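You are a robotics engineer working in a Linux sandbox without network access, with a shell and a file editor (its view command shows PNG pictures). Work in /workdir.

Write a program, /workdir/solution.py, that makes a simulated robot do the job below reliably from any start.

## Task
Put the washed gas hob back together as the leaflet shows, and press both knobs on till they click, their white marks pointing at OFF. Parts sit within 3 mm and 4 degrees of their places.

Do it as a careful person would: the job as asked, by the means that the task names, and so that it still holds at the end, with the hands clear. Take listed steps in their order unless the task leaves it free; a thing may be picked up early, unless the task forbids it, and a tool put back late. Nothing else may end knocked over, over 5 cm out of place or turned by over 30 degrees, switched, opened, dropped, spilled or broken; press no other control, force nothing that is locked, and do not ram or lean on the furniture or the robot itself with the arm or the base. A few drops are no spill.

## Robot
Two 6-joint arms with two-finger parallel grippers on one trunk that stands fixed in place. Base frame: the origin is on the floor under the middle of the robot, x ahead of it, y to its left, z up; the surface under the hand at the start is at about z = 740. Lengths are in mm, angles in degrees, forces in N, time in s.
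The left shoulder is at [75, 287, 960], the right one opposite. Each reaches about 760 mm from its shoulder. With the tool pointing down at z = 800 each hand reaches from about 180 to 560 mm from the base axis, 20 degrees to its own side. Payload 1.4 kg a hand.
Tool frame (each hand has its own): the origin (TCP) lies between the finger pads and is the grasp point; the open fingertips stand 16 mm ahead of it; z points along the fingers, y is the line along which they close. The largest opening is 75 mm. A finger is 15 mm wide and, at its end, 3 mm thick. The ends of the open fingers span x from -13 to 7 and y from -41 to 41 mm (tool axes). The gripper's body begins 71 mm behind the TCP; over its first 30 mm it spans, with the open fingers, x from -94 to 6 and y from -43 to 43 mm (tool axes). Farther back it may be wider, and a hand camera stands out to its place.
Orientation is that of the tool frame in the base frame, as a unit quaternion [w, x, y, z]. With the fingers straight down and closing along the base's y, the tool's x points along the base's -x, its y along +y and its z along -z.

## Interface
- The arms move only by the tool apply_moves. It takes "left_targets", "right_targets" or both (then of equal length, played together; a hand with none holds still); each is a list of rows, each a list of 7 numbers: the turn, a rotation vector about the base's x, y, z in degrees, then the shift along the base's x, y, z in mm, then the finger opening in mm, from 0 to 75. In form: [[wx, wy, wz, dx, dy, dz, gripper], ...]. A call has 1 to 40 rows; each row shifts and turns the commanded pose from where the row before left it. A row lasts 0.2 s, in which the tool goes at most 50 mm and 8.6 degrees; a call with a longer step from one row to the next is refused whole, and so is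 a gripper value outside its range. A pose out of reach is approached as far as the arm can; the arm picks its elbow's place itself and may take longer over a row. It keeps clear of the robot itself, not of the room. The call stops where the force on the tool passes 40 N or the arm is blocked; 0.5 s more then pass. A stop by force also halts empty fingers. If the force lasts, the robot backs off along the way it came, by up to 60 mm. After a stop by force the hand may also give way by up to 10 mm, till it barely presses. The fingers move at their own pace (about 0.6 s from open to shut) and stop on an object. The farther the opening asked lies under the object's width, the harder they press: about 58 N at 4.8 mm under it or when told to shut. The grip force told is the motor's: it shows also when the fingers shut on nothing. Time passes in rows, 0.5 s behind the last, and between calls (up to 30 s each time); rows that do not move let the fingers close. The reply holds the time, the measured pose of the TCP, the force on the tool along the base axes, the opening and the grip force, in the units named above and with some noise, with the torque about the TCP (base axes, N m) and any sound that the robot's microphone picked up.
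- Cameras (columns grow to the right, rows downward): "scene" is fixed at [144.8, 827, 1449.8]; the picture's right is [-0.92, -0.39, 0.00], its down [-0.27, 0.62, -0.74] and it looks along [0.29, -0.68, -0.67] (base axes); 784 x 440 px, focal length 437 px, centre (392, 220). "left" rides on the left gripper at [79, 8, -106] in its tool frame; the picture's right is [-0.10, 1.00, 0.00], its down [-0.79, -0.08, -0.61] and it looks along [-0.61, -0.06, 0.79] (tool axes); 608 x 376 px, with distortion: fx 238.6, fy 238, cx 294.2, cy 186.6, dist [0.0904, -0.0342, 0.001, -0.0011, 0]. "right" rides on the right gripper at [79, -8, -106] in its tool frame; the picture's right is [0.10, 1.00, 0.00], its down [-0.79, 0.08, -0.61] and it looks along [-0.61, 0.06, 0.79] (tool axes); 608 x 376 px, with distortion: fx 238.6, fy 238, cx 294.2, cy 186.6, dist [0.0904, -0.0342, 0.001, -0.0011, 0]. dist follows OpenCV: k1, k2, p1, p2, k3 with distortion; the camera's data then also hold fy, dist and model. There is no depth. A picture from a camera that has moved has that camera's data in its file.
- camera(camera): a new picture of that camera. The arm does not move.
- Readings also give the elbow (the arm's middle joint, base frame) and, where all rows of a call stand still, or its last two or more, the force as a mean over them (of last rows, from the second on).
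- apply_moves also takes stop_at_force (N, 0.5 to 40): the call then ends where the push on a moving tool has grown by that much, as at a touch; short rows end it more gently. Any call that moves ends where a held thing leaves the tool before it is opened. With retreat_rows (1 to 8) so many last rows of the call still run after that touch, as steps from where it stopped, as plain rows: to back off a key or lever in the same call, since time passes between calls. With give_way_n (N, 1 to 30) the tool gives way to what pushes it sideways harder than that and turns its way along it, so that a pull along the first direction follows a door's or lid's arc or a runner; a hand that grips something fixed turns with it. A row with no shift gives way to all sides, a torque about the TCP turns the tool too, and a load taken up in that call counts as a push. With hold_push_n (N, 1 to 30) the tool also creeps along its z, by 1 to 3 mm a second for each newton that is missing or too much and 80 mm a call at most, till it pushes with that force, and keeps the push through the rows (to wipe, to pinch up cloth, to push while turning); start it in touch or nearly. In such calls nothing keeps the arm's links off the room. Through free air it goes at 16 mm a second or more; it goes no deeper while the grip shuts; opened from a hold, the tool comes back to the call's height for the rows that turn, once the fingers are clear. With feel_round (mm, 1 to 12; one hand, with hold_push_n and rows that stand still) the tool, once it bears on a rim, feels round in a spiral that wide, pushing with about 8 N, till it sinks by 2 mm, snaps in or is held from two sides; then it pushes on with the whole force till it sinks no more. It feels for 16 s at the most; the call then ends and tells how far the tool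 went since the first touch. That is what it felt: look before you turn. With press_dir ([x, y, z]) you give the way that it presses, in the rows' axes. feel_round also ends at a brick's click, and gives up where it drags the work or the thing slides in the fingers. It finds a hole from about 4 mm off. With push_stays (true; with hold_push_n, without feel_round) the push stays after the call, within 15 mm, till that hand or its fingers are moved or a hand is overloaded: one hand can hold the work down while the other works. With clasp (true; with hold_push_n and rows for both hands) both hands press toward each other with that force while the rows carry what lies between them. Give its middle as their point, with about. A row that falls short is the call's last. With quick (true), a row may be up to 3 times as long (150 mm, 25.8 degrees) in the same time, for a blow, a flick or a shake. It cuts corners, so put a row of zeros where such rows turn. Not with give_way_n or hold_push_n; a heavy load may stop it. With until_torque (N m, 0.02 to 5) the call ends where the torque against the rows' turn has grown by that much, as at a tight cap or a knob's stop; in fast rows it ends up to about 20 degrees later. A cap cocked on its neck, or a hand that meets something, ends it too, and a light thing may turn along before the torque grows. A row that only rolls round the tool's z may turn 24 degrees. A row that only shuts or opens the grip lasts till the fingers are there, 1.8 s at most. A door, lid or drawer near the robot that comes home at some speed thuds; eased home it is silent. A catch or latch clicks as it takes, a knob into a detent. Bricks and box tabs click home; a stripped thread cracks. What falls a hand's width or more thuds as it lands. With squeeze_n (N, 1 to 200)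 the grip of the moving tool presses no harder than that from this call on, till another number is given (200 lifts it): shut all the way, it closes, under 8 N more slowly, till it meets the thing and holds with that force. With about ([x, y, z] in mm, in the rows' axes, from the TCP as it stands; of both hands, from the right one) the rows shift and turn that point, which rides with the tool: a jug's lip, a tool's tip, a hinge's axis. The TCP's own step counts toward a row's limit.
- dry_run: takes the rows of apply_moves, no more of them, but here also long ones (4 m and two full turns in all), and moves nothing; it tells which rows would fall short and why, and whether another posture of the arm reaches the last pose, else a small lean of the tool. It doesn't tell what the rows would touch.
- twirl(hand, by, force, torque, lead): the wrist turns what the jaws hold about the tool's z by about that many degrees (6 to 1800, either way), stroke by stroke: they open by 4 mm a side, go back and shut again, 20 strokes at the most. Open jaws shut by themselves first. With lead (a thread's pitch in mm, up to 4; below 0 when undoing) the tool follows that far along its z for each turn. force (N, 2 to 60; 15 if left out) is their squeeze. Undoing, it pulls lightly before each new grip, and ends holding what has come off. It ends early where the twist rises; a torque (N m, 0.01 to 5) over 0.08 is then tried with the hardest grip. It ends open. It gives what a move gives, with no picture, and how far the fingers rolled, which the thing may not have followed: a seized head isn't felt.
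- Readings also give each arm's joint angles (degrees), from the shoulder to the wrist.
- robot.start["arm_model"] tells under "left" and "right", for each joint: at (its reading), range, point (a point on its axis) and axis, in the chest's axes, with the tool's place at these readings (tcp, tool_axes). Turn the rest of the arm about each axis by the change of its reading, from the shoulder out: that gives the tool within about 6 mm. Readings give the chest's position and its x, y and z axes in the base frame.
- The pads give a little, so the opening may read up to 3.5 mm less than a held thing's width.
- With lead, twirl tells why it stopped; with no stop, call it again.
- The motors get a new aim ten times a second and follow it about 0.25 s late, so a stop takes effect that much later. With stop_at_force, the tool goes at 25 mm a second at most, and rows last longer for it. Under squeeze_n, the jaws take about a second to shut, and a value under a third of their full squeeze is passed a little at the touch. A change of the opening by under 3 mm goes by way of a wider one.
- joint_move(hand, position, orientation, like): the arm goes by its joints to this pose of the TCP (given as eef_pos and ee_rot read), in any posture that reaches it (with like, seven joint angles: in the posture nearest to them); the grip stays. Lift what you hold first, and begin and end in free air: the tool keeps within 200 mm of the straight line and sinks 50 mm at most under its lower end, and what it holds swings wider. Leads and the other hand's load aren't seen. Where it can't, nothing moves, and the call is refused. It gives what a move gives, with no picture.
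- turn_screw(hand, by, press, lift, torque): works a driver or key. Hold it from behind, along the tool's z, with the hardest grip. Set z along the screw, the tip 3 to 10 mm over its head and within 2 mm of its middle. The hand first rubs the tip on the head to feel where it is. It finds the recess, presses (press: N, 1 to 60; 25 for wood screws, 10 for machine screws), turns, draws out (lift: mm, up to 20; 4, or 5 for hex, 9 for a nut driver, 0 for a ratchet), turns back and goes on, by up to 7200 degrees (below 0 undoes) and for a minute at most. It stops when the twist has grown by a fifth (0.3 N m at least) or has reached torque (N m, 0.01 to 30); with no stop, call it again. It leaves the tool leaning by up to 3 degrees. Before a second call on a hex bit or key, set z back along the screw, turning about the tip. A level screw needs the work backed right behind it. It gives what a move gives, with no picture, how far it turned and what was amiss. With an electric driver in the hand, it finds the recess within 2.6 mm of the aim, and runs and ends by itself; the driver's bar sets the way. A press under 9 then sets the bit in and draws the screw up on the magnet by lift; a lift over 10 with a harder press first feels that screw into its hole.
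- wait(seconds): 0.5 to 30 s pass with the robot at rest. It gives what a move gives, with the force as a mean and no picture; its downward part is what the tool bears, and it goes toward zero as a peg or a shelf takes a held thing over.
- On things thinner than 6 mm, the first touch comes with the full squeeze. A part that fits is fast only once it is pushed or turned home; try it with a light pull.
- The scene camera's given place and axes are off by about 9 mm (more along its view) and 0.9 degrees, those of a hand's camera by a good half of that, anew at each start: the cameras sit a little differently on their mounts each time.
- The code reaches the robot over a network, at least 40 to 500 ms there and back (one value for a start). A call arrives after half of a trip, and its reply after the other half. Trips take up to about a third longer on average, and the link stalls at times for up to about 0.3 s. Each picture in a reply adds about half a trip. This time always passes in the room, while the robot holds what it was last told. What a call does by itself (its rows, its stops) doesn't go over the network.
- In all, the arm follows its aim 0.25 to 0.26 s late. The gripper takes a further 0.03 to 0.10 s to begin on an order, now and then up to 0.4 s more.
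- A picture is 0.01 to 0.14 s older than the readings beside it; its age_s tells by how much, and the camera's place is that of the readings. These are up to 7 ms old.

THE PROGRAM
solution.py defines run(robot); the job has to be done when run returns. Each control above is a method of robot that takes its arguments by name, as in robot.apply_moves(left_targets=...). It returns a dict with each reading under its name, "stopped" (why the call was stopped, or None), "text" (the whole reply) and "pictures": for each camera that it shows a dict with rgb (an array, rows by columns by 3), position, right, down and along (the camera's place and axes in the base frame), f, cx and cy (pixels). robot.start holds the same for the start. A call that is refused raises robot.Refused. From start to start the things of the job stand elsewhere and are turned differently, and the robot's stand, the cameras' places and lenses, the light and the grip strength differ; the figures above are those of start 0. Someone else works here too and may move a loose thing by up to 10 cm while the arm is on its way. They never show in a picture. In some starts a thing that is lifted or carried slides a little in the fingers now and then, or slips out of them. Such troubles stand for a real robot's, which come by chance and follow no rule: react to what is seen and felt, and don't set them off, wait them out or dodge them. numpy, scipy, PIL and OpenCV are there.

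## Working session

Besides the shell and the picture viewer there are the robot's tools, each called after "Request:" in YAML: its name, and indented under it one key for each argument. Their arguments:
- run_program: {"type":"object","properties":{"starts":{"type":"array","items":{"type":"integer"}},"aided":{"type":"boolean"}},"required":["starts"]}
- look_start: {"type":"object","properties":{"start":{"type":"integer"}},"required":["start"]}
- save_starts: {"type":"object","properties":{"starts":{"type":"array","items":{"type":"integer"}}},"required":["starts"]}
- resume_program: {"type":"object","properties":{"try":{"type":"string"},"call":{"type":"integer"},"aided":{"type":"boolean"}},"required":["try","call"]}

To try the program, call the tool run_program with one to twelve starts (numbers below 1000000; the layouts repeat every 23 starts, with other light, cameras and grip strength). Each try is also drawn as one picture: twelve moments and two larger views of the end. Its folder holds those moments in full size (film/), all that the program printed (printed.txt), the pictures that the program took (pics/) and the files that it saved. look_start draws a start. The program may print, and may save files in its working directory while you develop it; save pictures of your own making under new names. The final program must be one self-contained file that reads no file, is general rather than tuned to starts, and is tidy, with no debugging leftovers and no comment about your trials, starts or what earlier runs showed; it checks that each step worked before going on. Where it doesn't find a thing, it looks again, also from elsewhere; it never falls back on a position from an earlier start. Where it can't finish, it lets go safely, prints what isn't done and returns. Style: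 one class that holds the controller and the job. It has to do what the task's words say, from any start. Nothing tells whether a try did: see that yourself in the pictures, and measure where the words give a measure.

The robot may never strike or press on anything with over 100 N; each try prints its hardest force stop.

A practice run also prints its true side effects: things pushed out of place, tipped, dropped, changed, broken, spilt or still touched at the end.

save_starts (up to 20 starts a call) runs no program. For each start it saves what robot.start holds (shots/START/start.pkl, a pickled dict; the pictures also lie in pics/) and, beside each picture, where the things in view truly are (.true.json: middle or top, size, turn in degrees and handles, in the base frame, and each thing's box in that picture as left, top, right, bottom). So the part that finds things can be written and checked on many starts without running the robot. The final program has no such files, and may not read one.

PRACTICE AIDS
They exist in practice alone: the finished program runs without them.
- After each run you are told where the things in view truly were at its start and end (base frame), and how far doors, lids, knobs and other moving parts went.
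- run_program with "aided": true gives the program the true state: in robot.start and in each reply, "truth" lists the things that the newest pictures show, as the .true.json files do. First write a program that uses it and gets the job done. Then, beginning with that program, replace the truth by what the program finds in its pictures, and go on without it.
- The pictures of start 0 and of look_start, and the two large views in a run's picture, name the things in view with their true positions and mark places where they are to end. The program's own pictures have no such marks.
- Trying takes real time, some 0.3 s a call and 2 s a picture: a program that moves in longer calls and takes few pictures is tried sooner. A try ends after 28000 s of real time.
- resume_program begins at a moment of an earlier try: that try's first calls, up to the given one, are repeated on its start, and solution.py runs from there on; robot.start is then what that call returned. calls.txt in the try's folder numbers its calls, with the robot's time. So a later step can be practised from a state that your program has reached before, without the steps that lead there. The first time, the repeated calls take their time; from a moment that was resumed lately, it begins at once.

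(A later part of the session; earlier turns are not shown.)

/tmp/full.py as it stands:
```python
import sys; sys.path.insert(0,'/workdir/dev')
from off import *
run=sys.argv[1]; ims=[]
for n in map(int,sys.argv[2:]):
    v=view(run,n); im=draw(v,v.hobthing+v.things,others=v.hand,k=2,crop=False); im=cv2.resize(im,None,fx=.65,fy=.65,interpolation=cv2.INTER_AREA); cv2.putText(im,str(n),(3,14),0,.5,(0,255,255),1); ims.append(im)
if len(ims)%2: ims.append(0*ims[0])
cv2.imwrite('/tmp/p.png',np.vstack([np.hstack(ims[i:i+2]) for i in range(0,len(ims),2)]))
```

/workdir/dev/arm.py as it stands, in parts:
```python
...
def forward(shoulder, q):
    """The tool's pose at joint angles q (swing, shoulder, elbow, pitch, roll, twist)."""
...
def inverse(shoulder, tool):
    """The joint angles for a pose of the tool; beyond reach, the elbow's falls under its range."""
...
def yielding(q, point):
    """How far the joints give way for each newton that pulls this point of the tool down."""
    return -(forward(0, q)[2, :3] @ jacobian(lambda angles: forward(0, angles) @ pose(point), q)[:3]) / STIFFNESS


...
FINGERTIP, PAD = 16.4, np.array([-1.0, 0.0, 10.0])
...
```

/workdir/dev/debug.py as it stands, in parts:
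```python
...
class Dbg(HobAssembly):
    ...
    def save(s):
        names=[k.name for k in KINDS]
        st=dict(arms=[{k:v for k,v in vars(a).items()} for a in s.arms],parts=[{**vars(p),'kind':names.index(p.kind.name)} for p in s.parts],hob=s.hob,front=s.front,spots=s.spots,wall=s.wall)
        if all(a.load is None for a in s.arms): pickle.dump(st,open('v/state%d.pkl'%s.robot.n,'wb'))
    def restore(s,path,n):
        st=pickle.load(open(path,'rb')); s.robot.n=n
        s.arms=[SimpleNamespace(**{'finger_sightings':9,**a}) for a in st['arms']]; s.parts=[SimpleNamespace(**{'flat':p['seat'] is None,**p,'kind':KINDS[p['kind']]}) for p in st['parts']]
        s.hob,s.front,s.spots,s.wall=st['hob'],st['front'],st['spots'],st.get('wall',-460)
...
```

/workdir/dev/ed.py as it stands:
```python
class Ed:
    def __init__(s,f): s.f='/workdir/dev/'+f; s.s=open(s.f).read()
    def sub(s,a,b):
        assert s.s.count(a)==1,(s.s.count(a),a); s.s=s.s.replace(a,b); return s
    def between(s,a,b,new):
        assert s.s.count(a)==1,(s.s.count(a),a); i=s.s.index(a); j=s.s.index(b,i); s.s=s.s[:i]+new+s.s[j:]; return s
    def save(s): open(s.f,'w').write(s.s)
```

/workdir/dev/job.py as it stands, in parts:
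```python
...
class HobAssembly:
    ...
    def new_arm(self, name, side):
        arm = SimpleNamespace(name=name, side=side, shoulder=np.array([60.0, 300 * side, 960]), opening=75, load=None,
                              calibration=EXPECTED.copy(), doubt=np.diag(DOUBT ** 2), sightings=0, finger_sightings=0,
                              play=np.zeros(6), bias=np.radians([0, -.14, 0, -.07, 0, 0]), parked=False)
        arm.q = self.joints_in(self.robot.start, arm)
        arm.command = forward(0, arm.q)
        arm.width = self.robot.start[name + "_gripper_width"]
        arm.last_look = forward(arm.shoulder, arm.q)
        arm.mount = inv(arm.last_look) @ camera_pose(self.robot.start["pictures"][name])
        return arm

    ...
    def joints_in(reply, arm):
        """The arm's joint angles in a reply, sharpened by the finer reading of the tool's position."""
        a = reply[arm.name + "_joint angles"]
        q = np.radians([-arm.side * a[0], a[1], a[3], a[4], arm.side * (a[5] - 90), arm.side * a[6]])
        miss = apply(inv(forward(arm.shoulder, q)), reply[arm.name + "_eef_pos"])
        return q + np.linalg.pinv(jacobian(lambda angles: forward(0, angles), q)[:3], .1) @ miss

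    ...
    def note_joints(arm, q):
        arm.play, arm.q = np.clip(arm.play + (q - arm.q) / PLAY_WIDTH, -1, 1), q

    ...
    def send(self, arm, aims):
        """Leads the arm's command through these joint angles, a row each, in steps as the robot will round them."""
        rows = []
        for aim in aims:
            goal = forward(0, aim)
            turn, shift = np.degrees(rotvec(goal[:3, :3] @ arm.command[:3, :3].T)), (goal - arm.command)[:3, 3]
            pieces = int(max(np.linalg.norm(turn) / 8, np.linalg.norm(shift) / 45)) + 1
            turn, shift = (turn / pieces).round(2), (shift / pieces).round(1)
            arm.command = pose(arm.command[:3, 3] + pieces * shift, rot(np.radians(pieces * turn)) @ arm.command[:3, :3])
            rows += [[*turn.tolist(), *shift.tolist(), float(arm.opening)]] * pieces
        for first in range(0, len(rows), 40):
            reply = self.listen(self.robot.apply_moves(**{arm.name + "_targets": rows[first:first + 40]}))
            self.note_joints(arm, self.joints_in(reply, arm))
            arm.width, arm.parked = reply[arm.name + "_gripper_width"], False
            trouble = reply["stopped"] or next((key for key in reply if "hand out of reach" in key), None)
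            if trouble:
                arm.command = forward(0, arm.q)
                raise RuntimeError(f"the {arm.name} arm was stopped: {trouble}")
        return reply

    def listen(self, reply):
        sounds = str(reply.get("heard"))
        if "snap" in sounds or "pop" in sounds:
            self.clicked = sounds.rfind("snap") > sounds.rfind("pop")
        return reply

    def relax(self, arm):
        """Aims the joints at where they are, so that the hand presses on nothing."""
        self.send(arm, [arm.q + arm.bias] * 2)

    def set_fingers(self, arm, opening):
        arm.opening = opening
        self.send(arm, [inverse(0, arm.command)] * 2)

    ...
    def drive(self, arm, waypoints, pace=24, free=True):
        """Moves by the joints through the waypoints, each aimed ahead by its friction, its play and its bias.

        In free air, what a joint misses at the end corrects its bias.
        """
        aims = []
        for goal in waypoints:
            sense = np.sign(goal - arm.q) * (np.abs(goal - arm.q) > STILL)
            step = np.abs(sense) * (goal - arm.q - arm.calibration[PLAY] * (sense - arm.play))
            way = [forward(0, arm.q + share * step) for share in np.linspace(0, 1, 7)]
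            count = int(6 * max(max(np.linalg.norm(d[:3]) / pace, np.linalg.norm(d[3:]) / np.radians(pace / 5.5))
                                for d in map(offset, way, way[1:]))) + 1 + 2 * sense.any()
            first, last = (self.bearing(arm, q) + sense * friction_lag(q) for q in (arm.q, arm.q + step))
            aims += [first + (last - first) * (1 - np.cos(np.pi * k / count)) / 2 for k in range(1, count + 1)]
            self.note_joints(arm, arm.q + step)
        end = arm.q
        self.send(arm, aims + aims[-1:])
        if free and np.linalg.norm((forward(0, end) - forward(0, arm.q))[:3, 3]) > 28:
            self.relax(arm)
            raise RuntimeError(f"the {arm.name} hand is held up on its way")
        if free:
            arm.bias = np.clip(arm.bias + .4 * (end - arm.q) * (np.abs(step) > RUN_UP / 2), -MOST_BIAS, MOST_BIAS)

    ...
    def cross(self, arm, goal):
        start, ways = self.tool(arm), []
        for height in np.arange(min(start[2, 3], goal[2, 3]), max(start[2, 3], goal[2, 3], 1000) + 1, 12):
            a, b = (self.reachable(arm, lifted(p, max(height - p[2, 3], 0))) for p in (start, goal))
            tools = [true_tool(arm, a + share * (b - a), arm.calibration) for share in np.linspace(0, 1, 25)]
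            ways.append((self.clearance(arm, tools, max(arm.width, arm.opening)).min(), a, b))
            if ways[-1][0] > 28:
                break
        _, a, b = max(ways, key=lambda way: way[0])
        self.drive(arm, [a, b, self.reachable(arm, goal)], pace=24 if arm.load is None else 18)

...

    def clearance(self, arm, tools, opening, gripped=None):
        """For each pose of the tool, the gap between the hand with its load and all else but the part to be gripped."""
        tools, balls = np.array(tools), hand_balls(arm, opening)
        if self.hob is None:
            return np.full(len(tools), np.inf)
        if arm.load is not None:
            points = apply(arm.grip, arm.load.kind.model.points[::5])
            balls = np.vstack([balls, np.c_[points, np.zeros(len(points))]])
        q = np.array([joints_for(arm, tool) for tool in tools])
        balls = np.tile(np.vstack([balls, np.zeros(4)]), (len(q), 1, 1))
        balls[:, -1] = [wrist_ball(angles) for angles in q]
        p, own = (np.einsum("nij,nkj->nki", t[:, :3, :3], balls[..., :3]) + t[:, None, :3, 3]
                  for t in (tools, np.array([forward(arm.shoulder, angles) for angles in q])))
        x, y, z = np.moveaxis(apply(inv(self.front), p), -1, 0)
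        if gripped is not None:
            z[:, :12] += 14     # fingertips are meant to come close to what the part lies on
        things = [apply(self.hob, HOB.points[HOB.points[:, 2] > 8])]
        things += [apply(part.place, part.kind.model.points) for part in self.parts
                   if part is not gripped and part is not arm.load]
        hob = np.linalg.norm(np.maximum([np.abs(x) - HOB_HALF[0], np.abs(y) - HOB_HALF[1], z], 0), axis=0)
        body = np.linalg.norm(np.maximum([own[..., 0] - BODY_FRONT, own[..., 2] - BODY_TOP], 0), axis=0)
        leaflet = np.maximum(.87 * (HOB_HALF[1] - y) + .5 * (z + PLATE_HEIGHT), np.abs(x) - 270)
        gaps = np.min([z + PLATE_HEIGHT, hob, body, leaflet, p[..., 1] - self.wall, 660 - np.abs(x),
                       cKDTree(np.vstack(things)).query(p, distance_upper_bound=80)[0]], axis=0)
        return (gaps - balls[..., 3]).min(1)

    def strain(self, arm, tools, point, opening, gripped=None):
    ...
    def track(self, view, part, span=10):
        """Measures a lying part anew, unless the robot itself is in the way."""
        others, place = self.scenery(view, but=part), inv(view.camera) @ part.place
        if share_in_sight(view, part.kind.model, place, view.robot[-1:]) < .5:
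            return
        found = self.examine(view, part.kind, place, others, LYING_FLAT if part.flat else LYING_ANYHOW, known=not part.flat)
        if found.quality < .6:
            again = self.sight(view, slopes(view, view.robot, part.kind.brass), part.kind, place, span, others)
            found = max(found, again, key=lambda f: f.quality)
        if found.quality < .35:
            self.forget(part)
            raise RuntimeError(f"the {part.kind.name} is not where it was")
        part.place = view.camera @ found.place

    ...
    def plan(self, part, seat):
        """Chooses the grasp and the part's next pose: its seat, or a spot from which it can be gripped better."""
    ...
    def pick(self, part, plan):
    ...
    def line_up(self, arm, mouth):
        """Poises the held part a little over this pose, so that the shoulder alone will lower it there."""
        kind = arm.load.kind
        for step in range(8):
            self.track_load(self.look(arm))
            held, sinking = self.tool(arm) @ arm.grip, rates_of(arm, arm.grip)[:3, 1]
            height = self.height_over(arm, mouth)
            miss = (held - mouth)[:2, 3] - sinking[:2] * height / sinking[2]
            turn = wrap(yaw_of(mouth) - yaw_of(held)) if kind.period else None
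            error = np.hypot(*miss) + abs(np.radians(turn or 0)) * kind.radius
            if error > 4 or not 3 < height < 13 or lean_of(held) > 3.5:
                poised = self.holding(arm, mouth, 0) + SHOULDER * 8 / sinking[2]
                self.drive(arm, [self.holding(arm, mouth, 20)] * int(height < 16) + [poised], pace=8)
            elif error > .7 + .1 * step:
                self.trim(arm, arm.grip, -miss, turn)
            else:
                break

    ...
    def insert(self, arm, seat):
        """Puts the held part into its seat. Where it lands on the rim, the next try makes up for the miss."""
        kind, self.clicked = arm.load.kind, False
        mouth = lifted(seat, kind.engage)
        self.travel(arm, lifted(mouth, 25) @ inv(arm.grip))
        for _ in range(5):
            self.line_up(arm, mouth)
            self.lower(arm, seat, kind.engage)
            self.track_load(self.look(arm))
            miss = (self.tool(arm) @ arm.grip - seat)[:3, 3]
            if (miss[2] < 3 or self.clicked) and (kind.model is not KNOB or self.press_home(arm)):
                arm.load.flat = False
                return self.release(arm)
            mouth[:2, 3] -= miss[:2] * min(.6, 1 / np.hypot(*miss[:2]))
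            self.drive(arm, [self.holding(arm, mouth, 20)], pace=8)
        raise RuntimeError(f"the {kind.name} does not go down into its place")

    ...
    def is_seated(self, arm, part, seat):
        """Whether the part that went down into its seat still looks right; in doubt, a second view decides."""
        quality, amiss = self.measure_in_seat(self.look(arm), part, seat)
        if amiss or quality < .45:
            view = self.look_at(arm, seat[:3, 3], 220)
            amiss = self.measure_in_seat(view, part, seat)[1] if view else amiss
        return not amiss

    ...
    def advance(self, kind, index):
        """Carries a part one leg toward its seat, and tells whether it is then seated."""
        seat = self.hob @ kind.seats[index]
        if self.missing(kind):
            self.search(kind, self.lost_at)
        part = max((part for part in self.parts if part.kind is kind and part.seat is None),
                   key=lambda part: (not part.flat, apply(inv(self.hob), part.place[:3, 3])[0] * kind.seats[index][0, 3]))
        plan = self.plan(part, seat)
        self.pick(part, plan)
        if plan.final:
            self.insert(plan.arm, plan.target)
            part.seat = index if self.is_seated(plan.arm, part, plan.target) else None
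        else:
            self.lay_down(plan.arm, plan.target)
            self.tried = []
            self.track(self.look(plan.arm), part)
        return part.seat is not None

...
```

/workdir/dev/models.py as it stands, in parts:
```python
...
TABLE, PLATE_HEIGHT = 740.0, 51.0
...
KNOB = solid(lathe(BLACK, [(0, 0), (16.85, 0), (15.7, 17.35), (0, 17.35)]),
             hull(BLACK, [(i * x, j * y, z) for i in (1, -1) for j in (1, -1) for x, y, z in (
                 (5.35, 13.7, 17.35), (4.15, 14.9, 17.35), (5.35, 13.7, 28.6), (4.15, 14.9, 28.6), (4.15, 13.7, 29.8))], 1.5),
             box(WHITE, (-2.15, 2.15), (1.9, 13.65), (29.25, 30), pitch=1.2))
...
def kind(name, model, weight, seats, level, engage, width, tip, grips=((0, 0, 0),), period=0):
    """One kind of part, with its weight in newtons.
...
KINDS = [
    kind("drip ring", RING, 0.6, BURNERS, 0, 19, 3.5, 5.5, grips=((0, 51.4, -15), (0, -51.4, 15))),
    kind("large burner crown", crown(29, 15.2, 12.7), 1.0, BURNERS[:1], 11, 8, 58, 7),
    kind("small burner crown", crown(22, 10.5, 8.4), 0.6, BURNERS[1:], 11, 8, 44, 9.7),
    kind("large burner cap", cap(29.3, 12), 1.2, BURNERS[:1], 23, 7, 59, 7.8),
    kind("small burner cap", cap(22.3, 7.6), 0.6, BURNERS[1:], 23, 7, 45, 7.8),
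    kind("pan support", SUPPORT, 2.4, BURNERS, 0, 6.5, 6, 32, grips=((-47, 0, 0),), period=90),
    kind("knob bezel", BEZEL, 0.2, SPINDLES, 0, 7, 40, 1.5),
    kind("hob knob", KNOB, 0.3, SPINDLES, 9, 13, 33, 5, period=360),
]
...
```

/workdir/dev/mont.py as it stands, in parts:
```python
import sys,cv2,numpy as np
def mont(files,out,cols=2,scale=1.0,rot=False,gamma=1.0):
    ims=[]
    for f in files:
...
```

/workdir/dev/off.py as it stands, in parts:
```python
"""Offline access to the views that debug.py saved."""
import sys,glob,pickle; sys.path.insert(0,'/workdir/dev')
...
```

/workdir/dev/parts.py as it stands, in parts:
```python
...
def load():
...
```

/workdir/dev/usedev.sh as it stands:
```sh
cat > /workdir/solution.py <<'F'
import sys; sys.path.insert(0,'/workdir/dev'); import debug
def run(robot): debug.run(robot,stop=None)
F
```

```bash
cd /workdir; sh dev/usedev.sh; cat > /tmp/rq.py <<'E'
import sys; sys.path.insert(0,'/workdir/dev')
from off import *
np.set_printoptions(precision=1)
for r in pickle.load(open(f'/workdir/runs/{sys.argv[1]}/rec.pkl','rb')):
    if int(sys.argv[2])<=r['n']<=int(sys.argv[3]): print(r['n'],'q0',np.degrees(r['q0']),'goal',np.degrees(r['w'][-1]),'aim',np.degrees(r['aim']),'q',np.degrees(r['q']))
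E
python3 /tmp/rq.py 030_start24 269 290; sed -n '270,287p' runs/030_start24/calls.txt | cut -c1-150; grep -E "^27[2-4] " runs/030_start24/log.txt | cut -c1-400; n=$(awk '$1==272 && $3=="look"{print $4}' runs/030_start24/log.txt); python3 /tmp/full.py 030_start24 $((n-1)) $((n+1))
```

```text
269 q0 [ 21.6  40.7 102.  -18.2 -17.9 -12.3] goal [ 21.6  40.7 102.2 -20.4 -18.3 -12.1] aim [ 21.6  39.6 101.5 -25.7 -18.8 -12.3] q [ 21.6  40.6 102.1 -18.7 -17.8 -12.3]
270 q0 [ 21.6  40.6 102.1 -18.7 -17.8 -12.3] goal [ 21.6  42.4 102.4 -20.3 -17.8 -12.3] aim [ 21.6  41.4 101.8 -25.5 -18.3 -12.3] q [ 21.5  41.8 102.4 -20.5 -17.9 -12.4]
271 q0 [ 21.5  41.8 102.4 -20.5 -17.9 -12.4] goal [ 21.5  42.9 102.6 -21.8 -17.9 -12.4] aim [ 21.5  41.8 102.  -27.1 -18.4 -12.4] q [ 21.4  42.3 102.4 -21.3 -17.9 -12.3]
287 q0 [ 21.7  49.4  16.9  38.  -17.6 -12.3] goal [ 22.   32.1  37.5  34.7 -17.9 -12.4] aim [ 22.3  30.6  37.5  32.5 -18.4 -12.3] q [ 22.1  31.8  38.7  31.4 -17.8 -12.4]
288 q0 [ 22.1  31.8  38.7  31.4 -17.8 -12.4] goal [ 19.   50.1  58.9  39.7 -10.1 -16.8] aim [ 19.5  49.4  58.1  39.2 -10.1 -16.8] q [ 19.4  52.3  55.   40.9 -10.1 -16.9]
290 q0 [ 19.4  52.3  55.   40.9 -10.1 -16.9] goal [ 18.9  51.1  61.   36.8 -10.  -16.6] aim [ 18.4  49.6  60.5  36.   -9.6 -16.2] q [ 18.7  52.2  57.4  37.7  -9.6 -16.4]
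270 566.7 s apply_moves
271 568.5 s apply_moves
272 568.5 s camera
273 571.5 s apply_moves
274 572.9 s apply_moves
275 574.0 s apply_moves
276 576.4 s apply_moves
277 577.4 s apply_moves
278 578.6 s apply_moves
279 581.0 s apply_moves
280 581.9 s apply_moves
281 583.1 s apply_moves
282 585.5 s apply_moves
283 586.5 s apply_moves
284 587.9 s apply_moves
285 589.7 s apply_moves
286 590.7 s apply_moves
287 593.6 s apply_moves
272 568 look 108 right hob 0.87 240 innov [-0.4 -0.5 0.3 | 0.1 -0.0 0.0]
272 568   load q 0.72 0.73  [0.3 -0.1 -0.9 | -0.3 0.5 -0.4] off [-0.4 0.2 -0.8 | 0.1 0.2 0.1]
274 573   REPLY ["right hand out of reach, approached as far as the arm can: row 1 (row 1: the arm can't take that pose from this posture; short by 0.0 mm and 3.0 degrees)"]
274 573 TROUBLE the right arm was stopped: right hand out of reach, approached as far as the arm can
274 573 RECOVER left None 19.8
274 573 RECOVER right None 19.8
```

```bash
cd /workdir/dev; cat > /tmp/e.py <<'E'
from ed import Ed
e=Ed('models.py')
for a,b in (('RING, 0.6,','RING, 1.1,'),('12.7), 1.0,','12.7), 1.5,'),('8.4), 0.6,','8.4), 1.0,'),('12), 1.2,','12), 1.6,'),('7.6), 0.6,','7.6), 1.0,'),('SUPPORT, 2.4,','SUPPORT, 4.4,'),('BEZEL, 0.2,','BEZEL, 0.3,'),('KNOB, 0.3,','KNOB, 0.4,')): e.sub(a,b)
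e.save()
e=Ed('job.py')
e.between('''            reply = self.listen(self.robot.apply_moves''','''    def listen(''','''            self.heed(arm, self.robot.apply_moves(**{arm.name + "_targets": rows[first:first + 40]}))

    def heed(self, arm, reply):
        """Takes the readings from a move's reply, and raises if the move fell short."""
        self.listen(reply)
        self.note_joints(arm, self.joints_in(reply, arm))
        arm.posture, arm.width, arm.parked = reply[arm.name + "_joint angles"], reply[arm.name + "_gripper_width"], False
        trouble = reply["stopped"] or next((key for key in reply if "hand out of reach" in key), None)
        if trouble:
            arm.command, arm.astray = forward(0, arm.q), True
            raise RuntimeError(f"the {arm.name} arm was stopped: {trouble}")

    def rebase(self, arm):
        """After a stop the arm's command is only roughly known; this commands its present pose outright."""
        arm.command, arm.astray = forward(0, arm.q), False
        turn = np.roll(Rotation.from_matrix(arm.command[:3, :3]).as_quat(), 1)
        self.heed(arm, self.robot.joint_move(hand=arm.name, position=(arm.shoulder + arm.command[:3, 3]).tolist(),
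                                             orientation=turn.tolist(), like=list(map(float, arm.posture))))

''')
e.sub('''parked=False)
''','''parked=False, astray=False)
''')
e.between('''    def relax(''','''    def set_fingers''','''    def relax(self, arm, push=0.0):
        """Eases the aims to where the joints are, so that the hand presses down with no more than so many newtons."""
        self.send(arm, np.linspace(inverse(0, arm.command), arm.q + arm.bias + push * yielding(arm.q, PAD), 8))

''')
e.sub('''        aims = []
        for goal in waypoints:
''','''        if arm.astray:
            self.rebase(arm)
        aims = []
        for goal in waypoints:
''')
e.sub('''            ways.append((self.clearance(arm, tools, max(arm.width, arm.opening)).min(), a, b))
            if ways[-1][0] > 28:
                break
        _, a, b = max(ways, key=lambda way: way[0])
''','''            gaps = self.clearance(arm, tools, max(arm.width, arm.opening), walls=False)
            ways.append(((np.maximum(28 - gaps, 0) ** 2).sum(), a, b))
            if gaps.min() > 28:
                break
        _, a, b = min(ways, key=lambda way: way[0])
''')
e.sub('''opening, gripped=None):
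        """For each pose''','''opening, gripped=None, walls=True):
        """For each pose''')
e.sub('''        gaps = np.min([z + PLATE_HEIGHT, hob, body, leaflet, p[..., 1] - self.wall, 660 - np.abs(x),
                       cKDTree(np.vstack(things)).query(p, distance_upper_bound=80)[0]], axis=0)
        return (gaps - balls[..., 3]).min(1)
''','''        gaps = [z + PLATE_HEIGHT, hob, body, leaflet, cKDTree(np.vstack(things)).query(p, distance_upper_bound=80)[0]]
        gaps += [p[..., 1] - self.wall, 660 - np.abs(x)] * walls
        return (np.min(gaps, axis=0) - balls[..., 3]).min(1)
''')
e.sub('''LYING_ANYHOW, known=not part.flat)''','''LYING_ANYHOW, known=True)''')
e.sub('''        self.relax(arm)
        part.place, arm.load''','''        self.relax(arm, 3 * self.clicked)       # a knob that has clicked must not be tugged at
        part.place, arm.load''')
e.sub('''        kind, self.clicked = arm.load.kind, False
        mouth''','''        kind = arm.load.kind
        mouth''')
e.sub('''        plan = self.plan(part, seat)
        self.pick(part, plan)
        if plan.final:
            self.insert(plan.arm, plan.target)
            part.seat = index if self.is_seated(plan.arm, part, plan.target) else None
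''','''        plan, self.clicked = self.plan(part, seat), False
        self.pick(part, plan)
        if plan.final:
            self.insert(plan.arm, plan.target)
            if self.is_seated(plan.arm, part, plan.target) and (kind.model is not KNOB or self.clicked):
                part.seat = index
''')
e.save()
e=Ed('debug.py').sub("{'finger_sightings':9,**a}","{'finger_sightings':9,'astray':False,**a}").save()
E
PYTHONPATH=. python3 /tmp/e.py; grep -n "self.send(" job.py
```

```text
102:        self.send(arm, np.linspace(inverse(0, arm.command), arm.q + arm.bias + push * yielding(arm.q, PAD), 8))
106:        self.send(arm, [inverse(0, arm.command)] * 2)
131:        self.send(arm, aims + aims[-1:])
618:                self.send(arm, [rest + give * (force - less) for less in (2, 1, 0, 0, 0)])
```

```bash
cd /workdir; ls; ls dev; wc -l dev/*.py; cat solution.py
```

```text
dev
pics
runs
shots
solution.py
start0
__pycache__
arm.py
build.py
debug.py
ed.py
fitfinger.py
fitfinger2.py
fithob.py
fithob2.py
fitknob.py
geo.py
good.pkl
hobP.pkl
job.py
kin.py
kincal.py
kincal2.py
lg
models.py
mont.py
off.py
parts.py
partsP.pkl
plans.py
solution_v1.py
solution_v2.py
usedev.sh
util.py
   130 dev/arm.py
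    11 dev/build.py
   100 dev/debug.py
     7 dev/ed.py
    36 dev/fitfinger.py
    11 dev/fitfinger2.py
    56 dev/fithob.py
    11 dev/fithob2.py
    32 dev/fitknob.py
   367 dev/geo.py
   742 dev/job.py
    30 dev/kin.py
    49 dev/kincal.py
    36 dev/kincal2.py
   112 dev/models.py
    16 dev/mont.py
    24 dev/off.py
    40 dev/parts.py
    36 dev/plans.py
  1277 dev/solution_v1.py
  1321 dev/solution_v2.py
    53 dev/util.py
  4497 total
import sys; sys.path.insert(0,'/workdir/dev'); import debug
def run(robot): debug.run(robot,stop=None)
```

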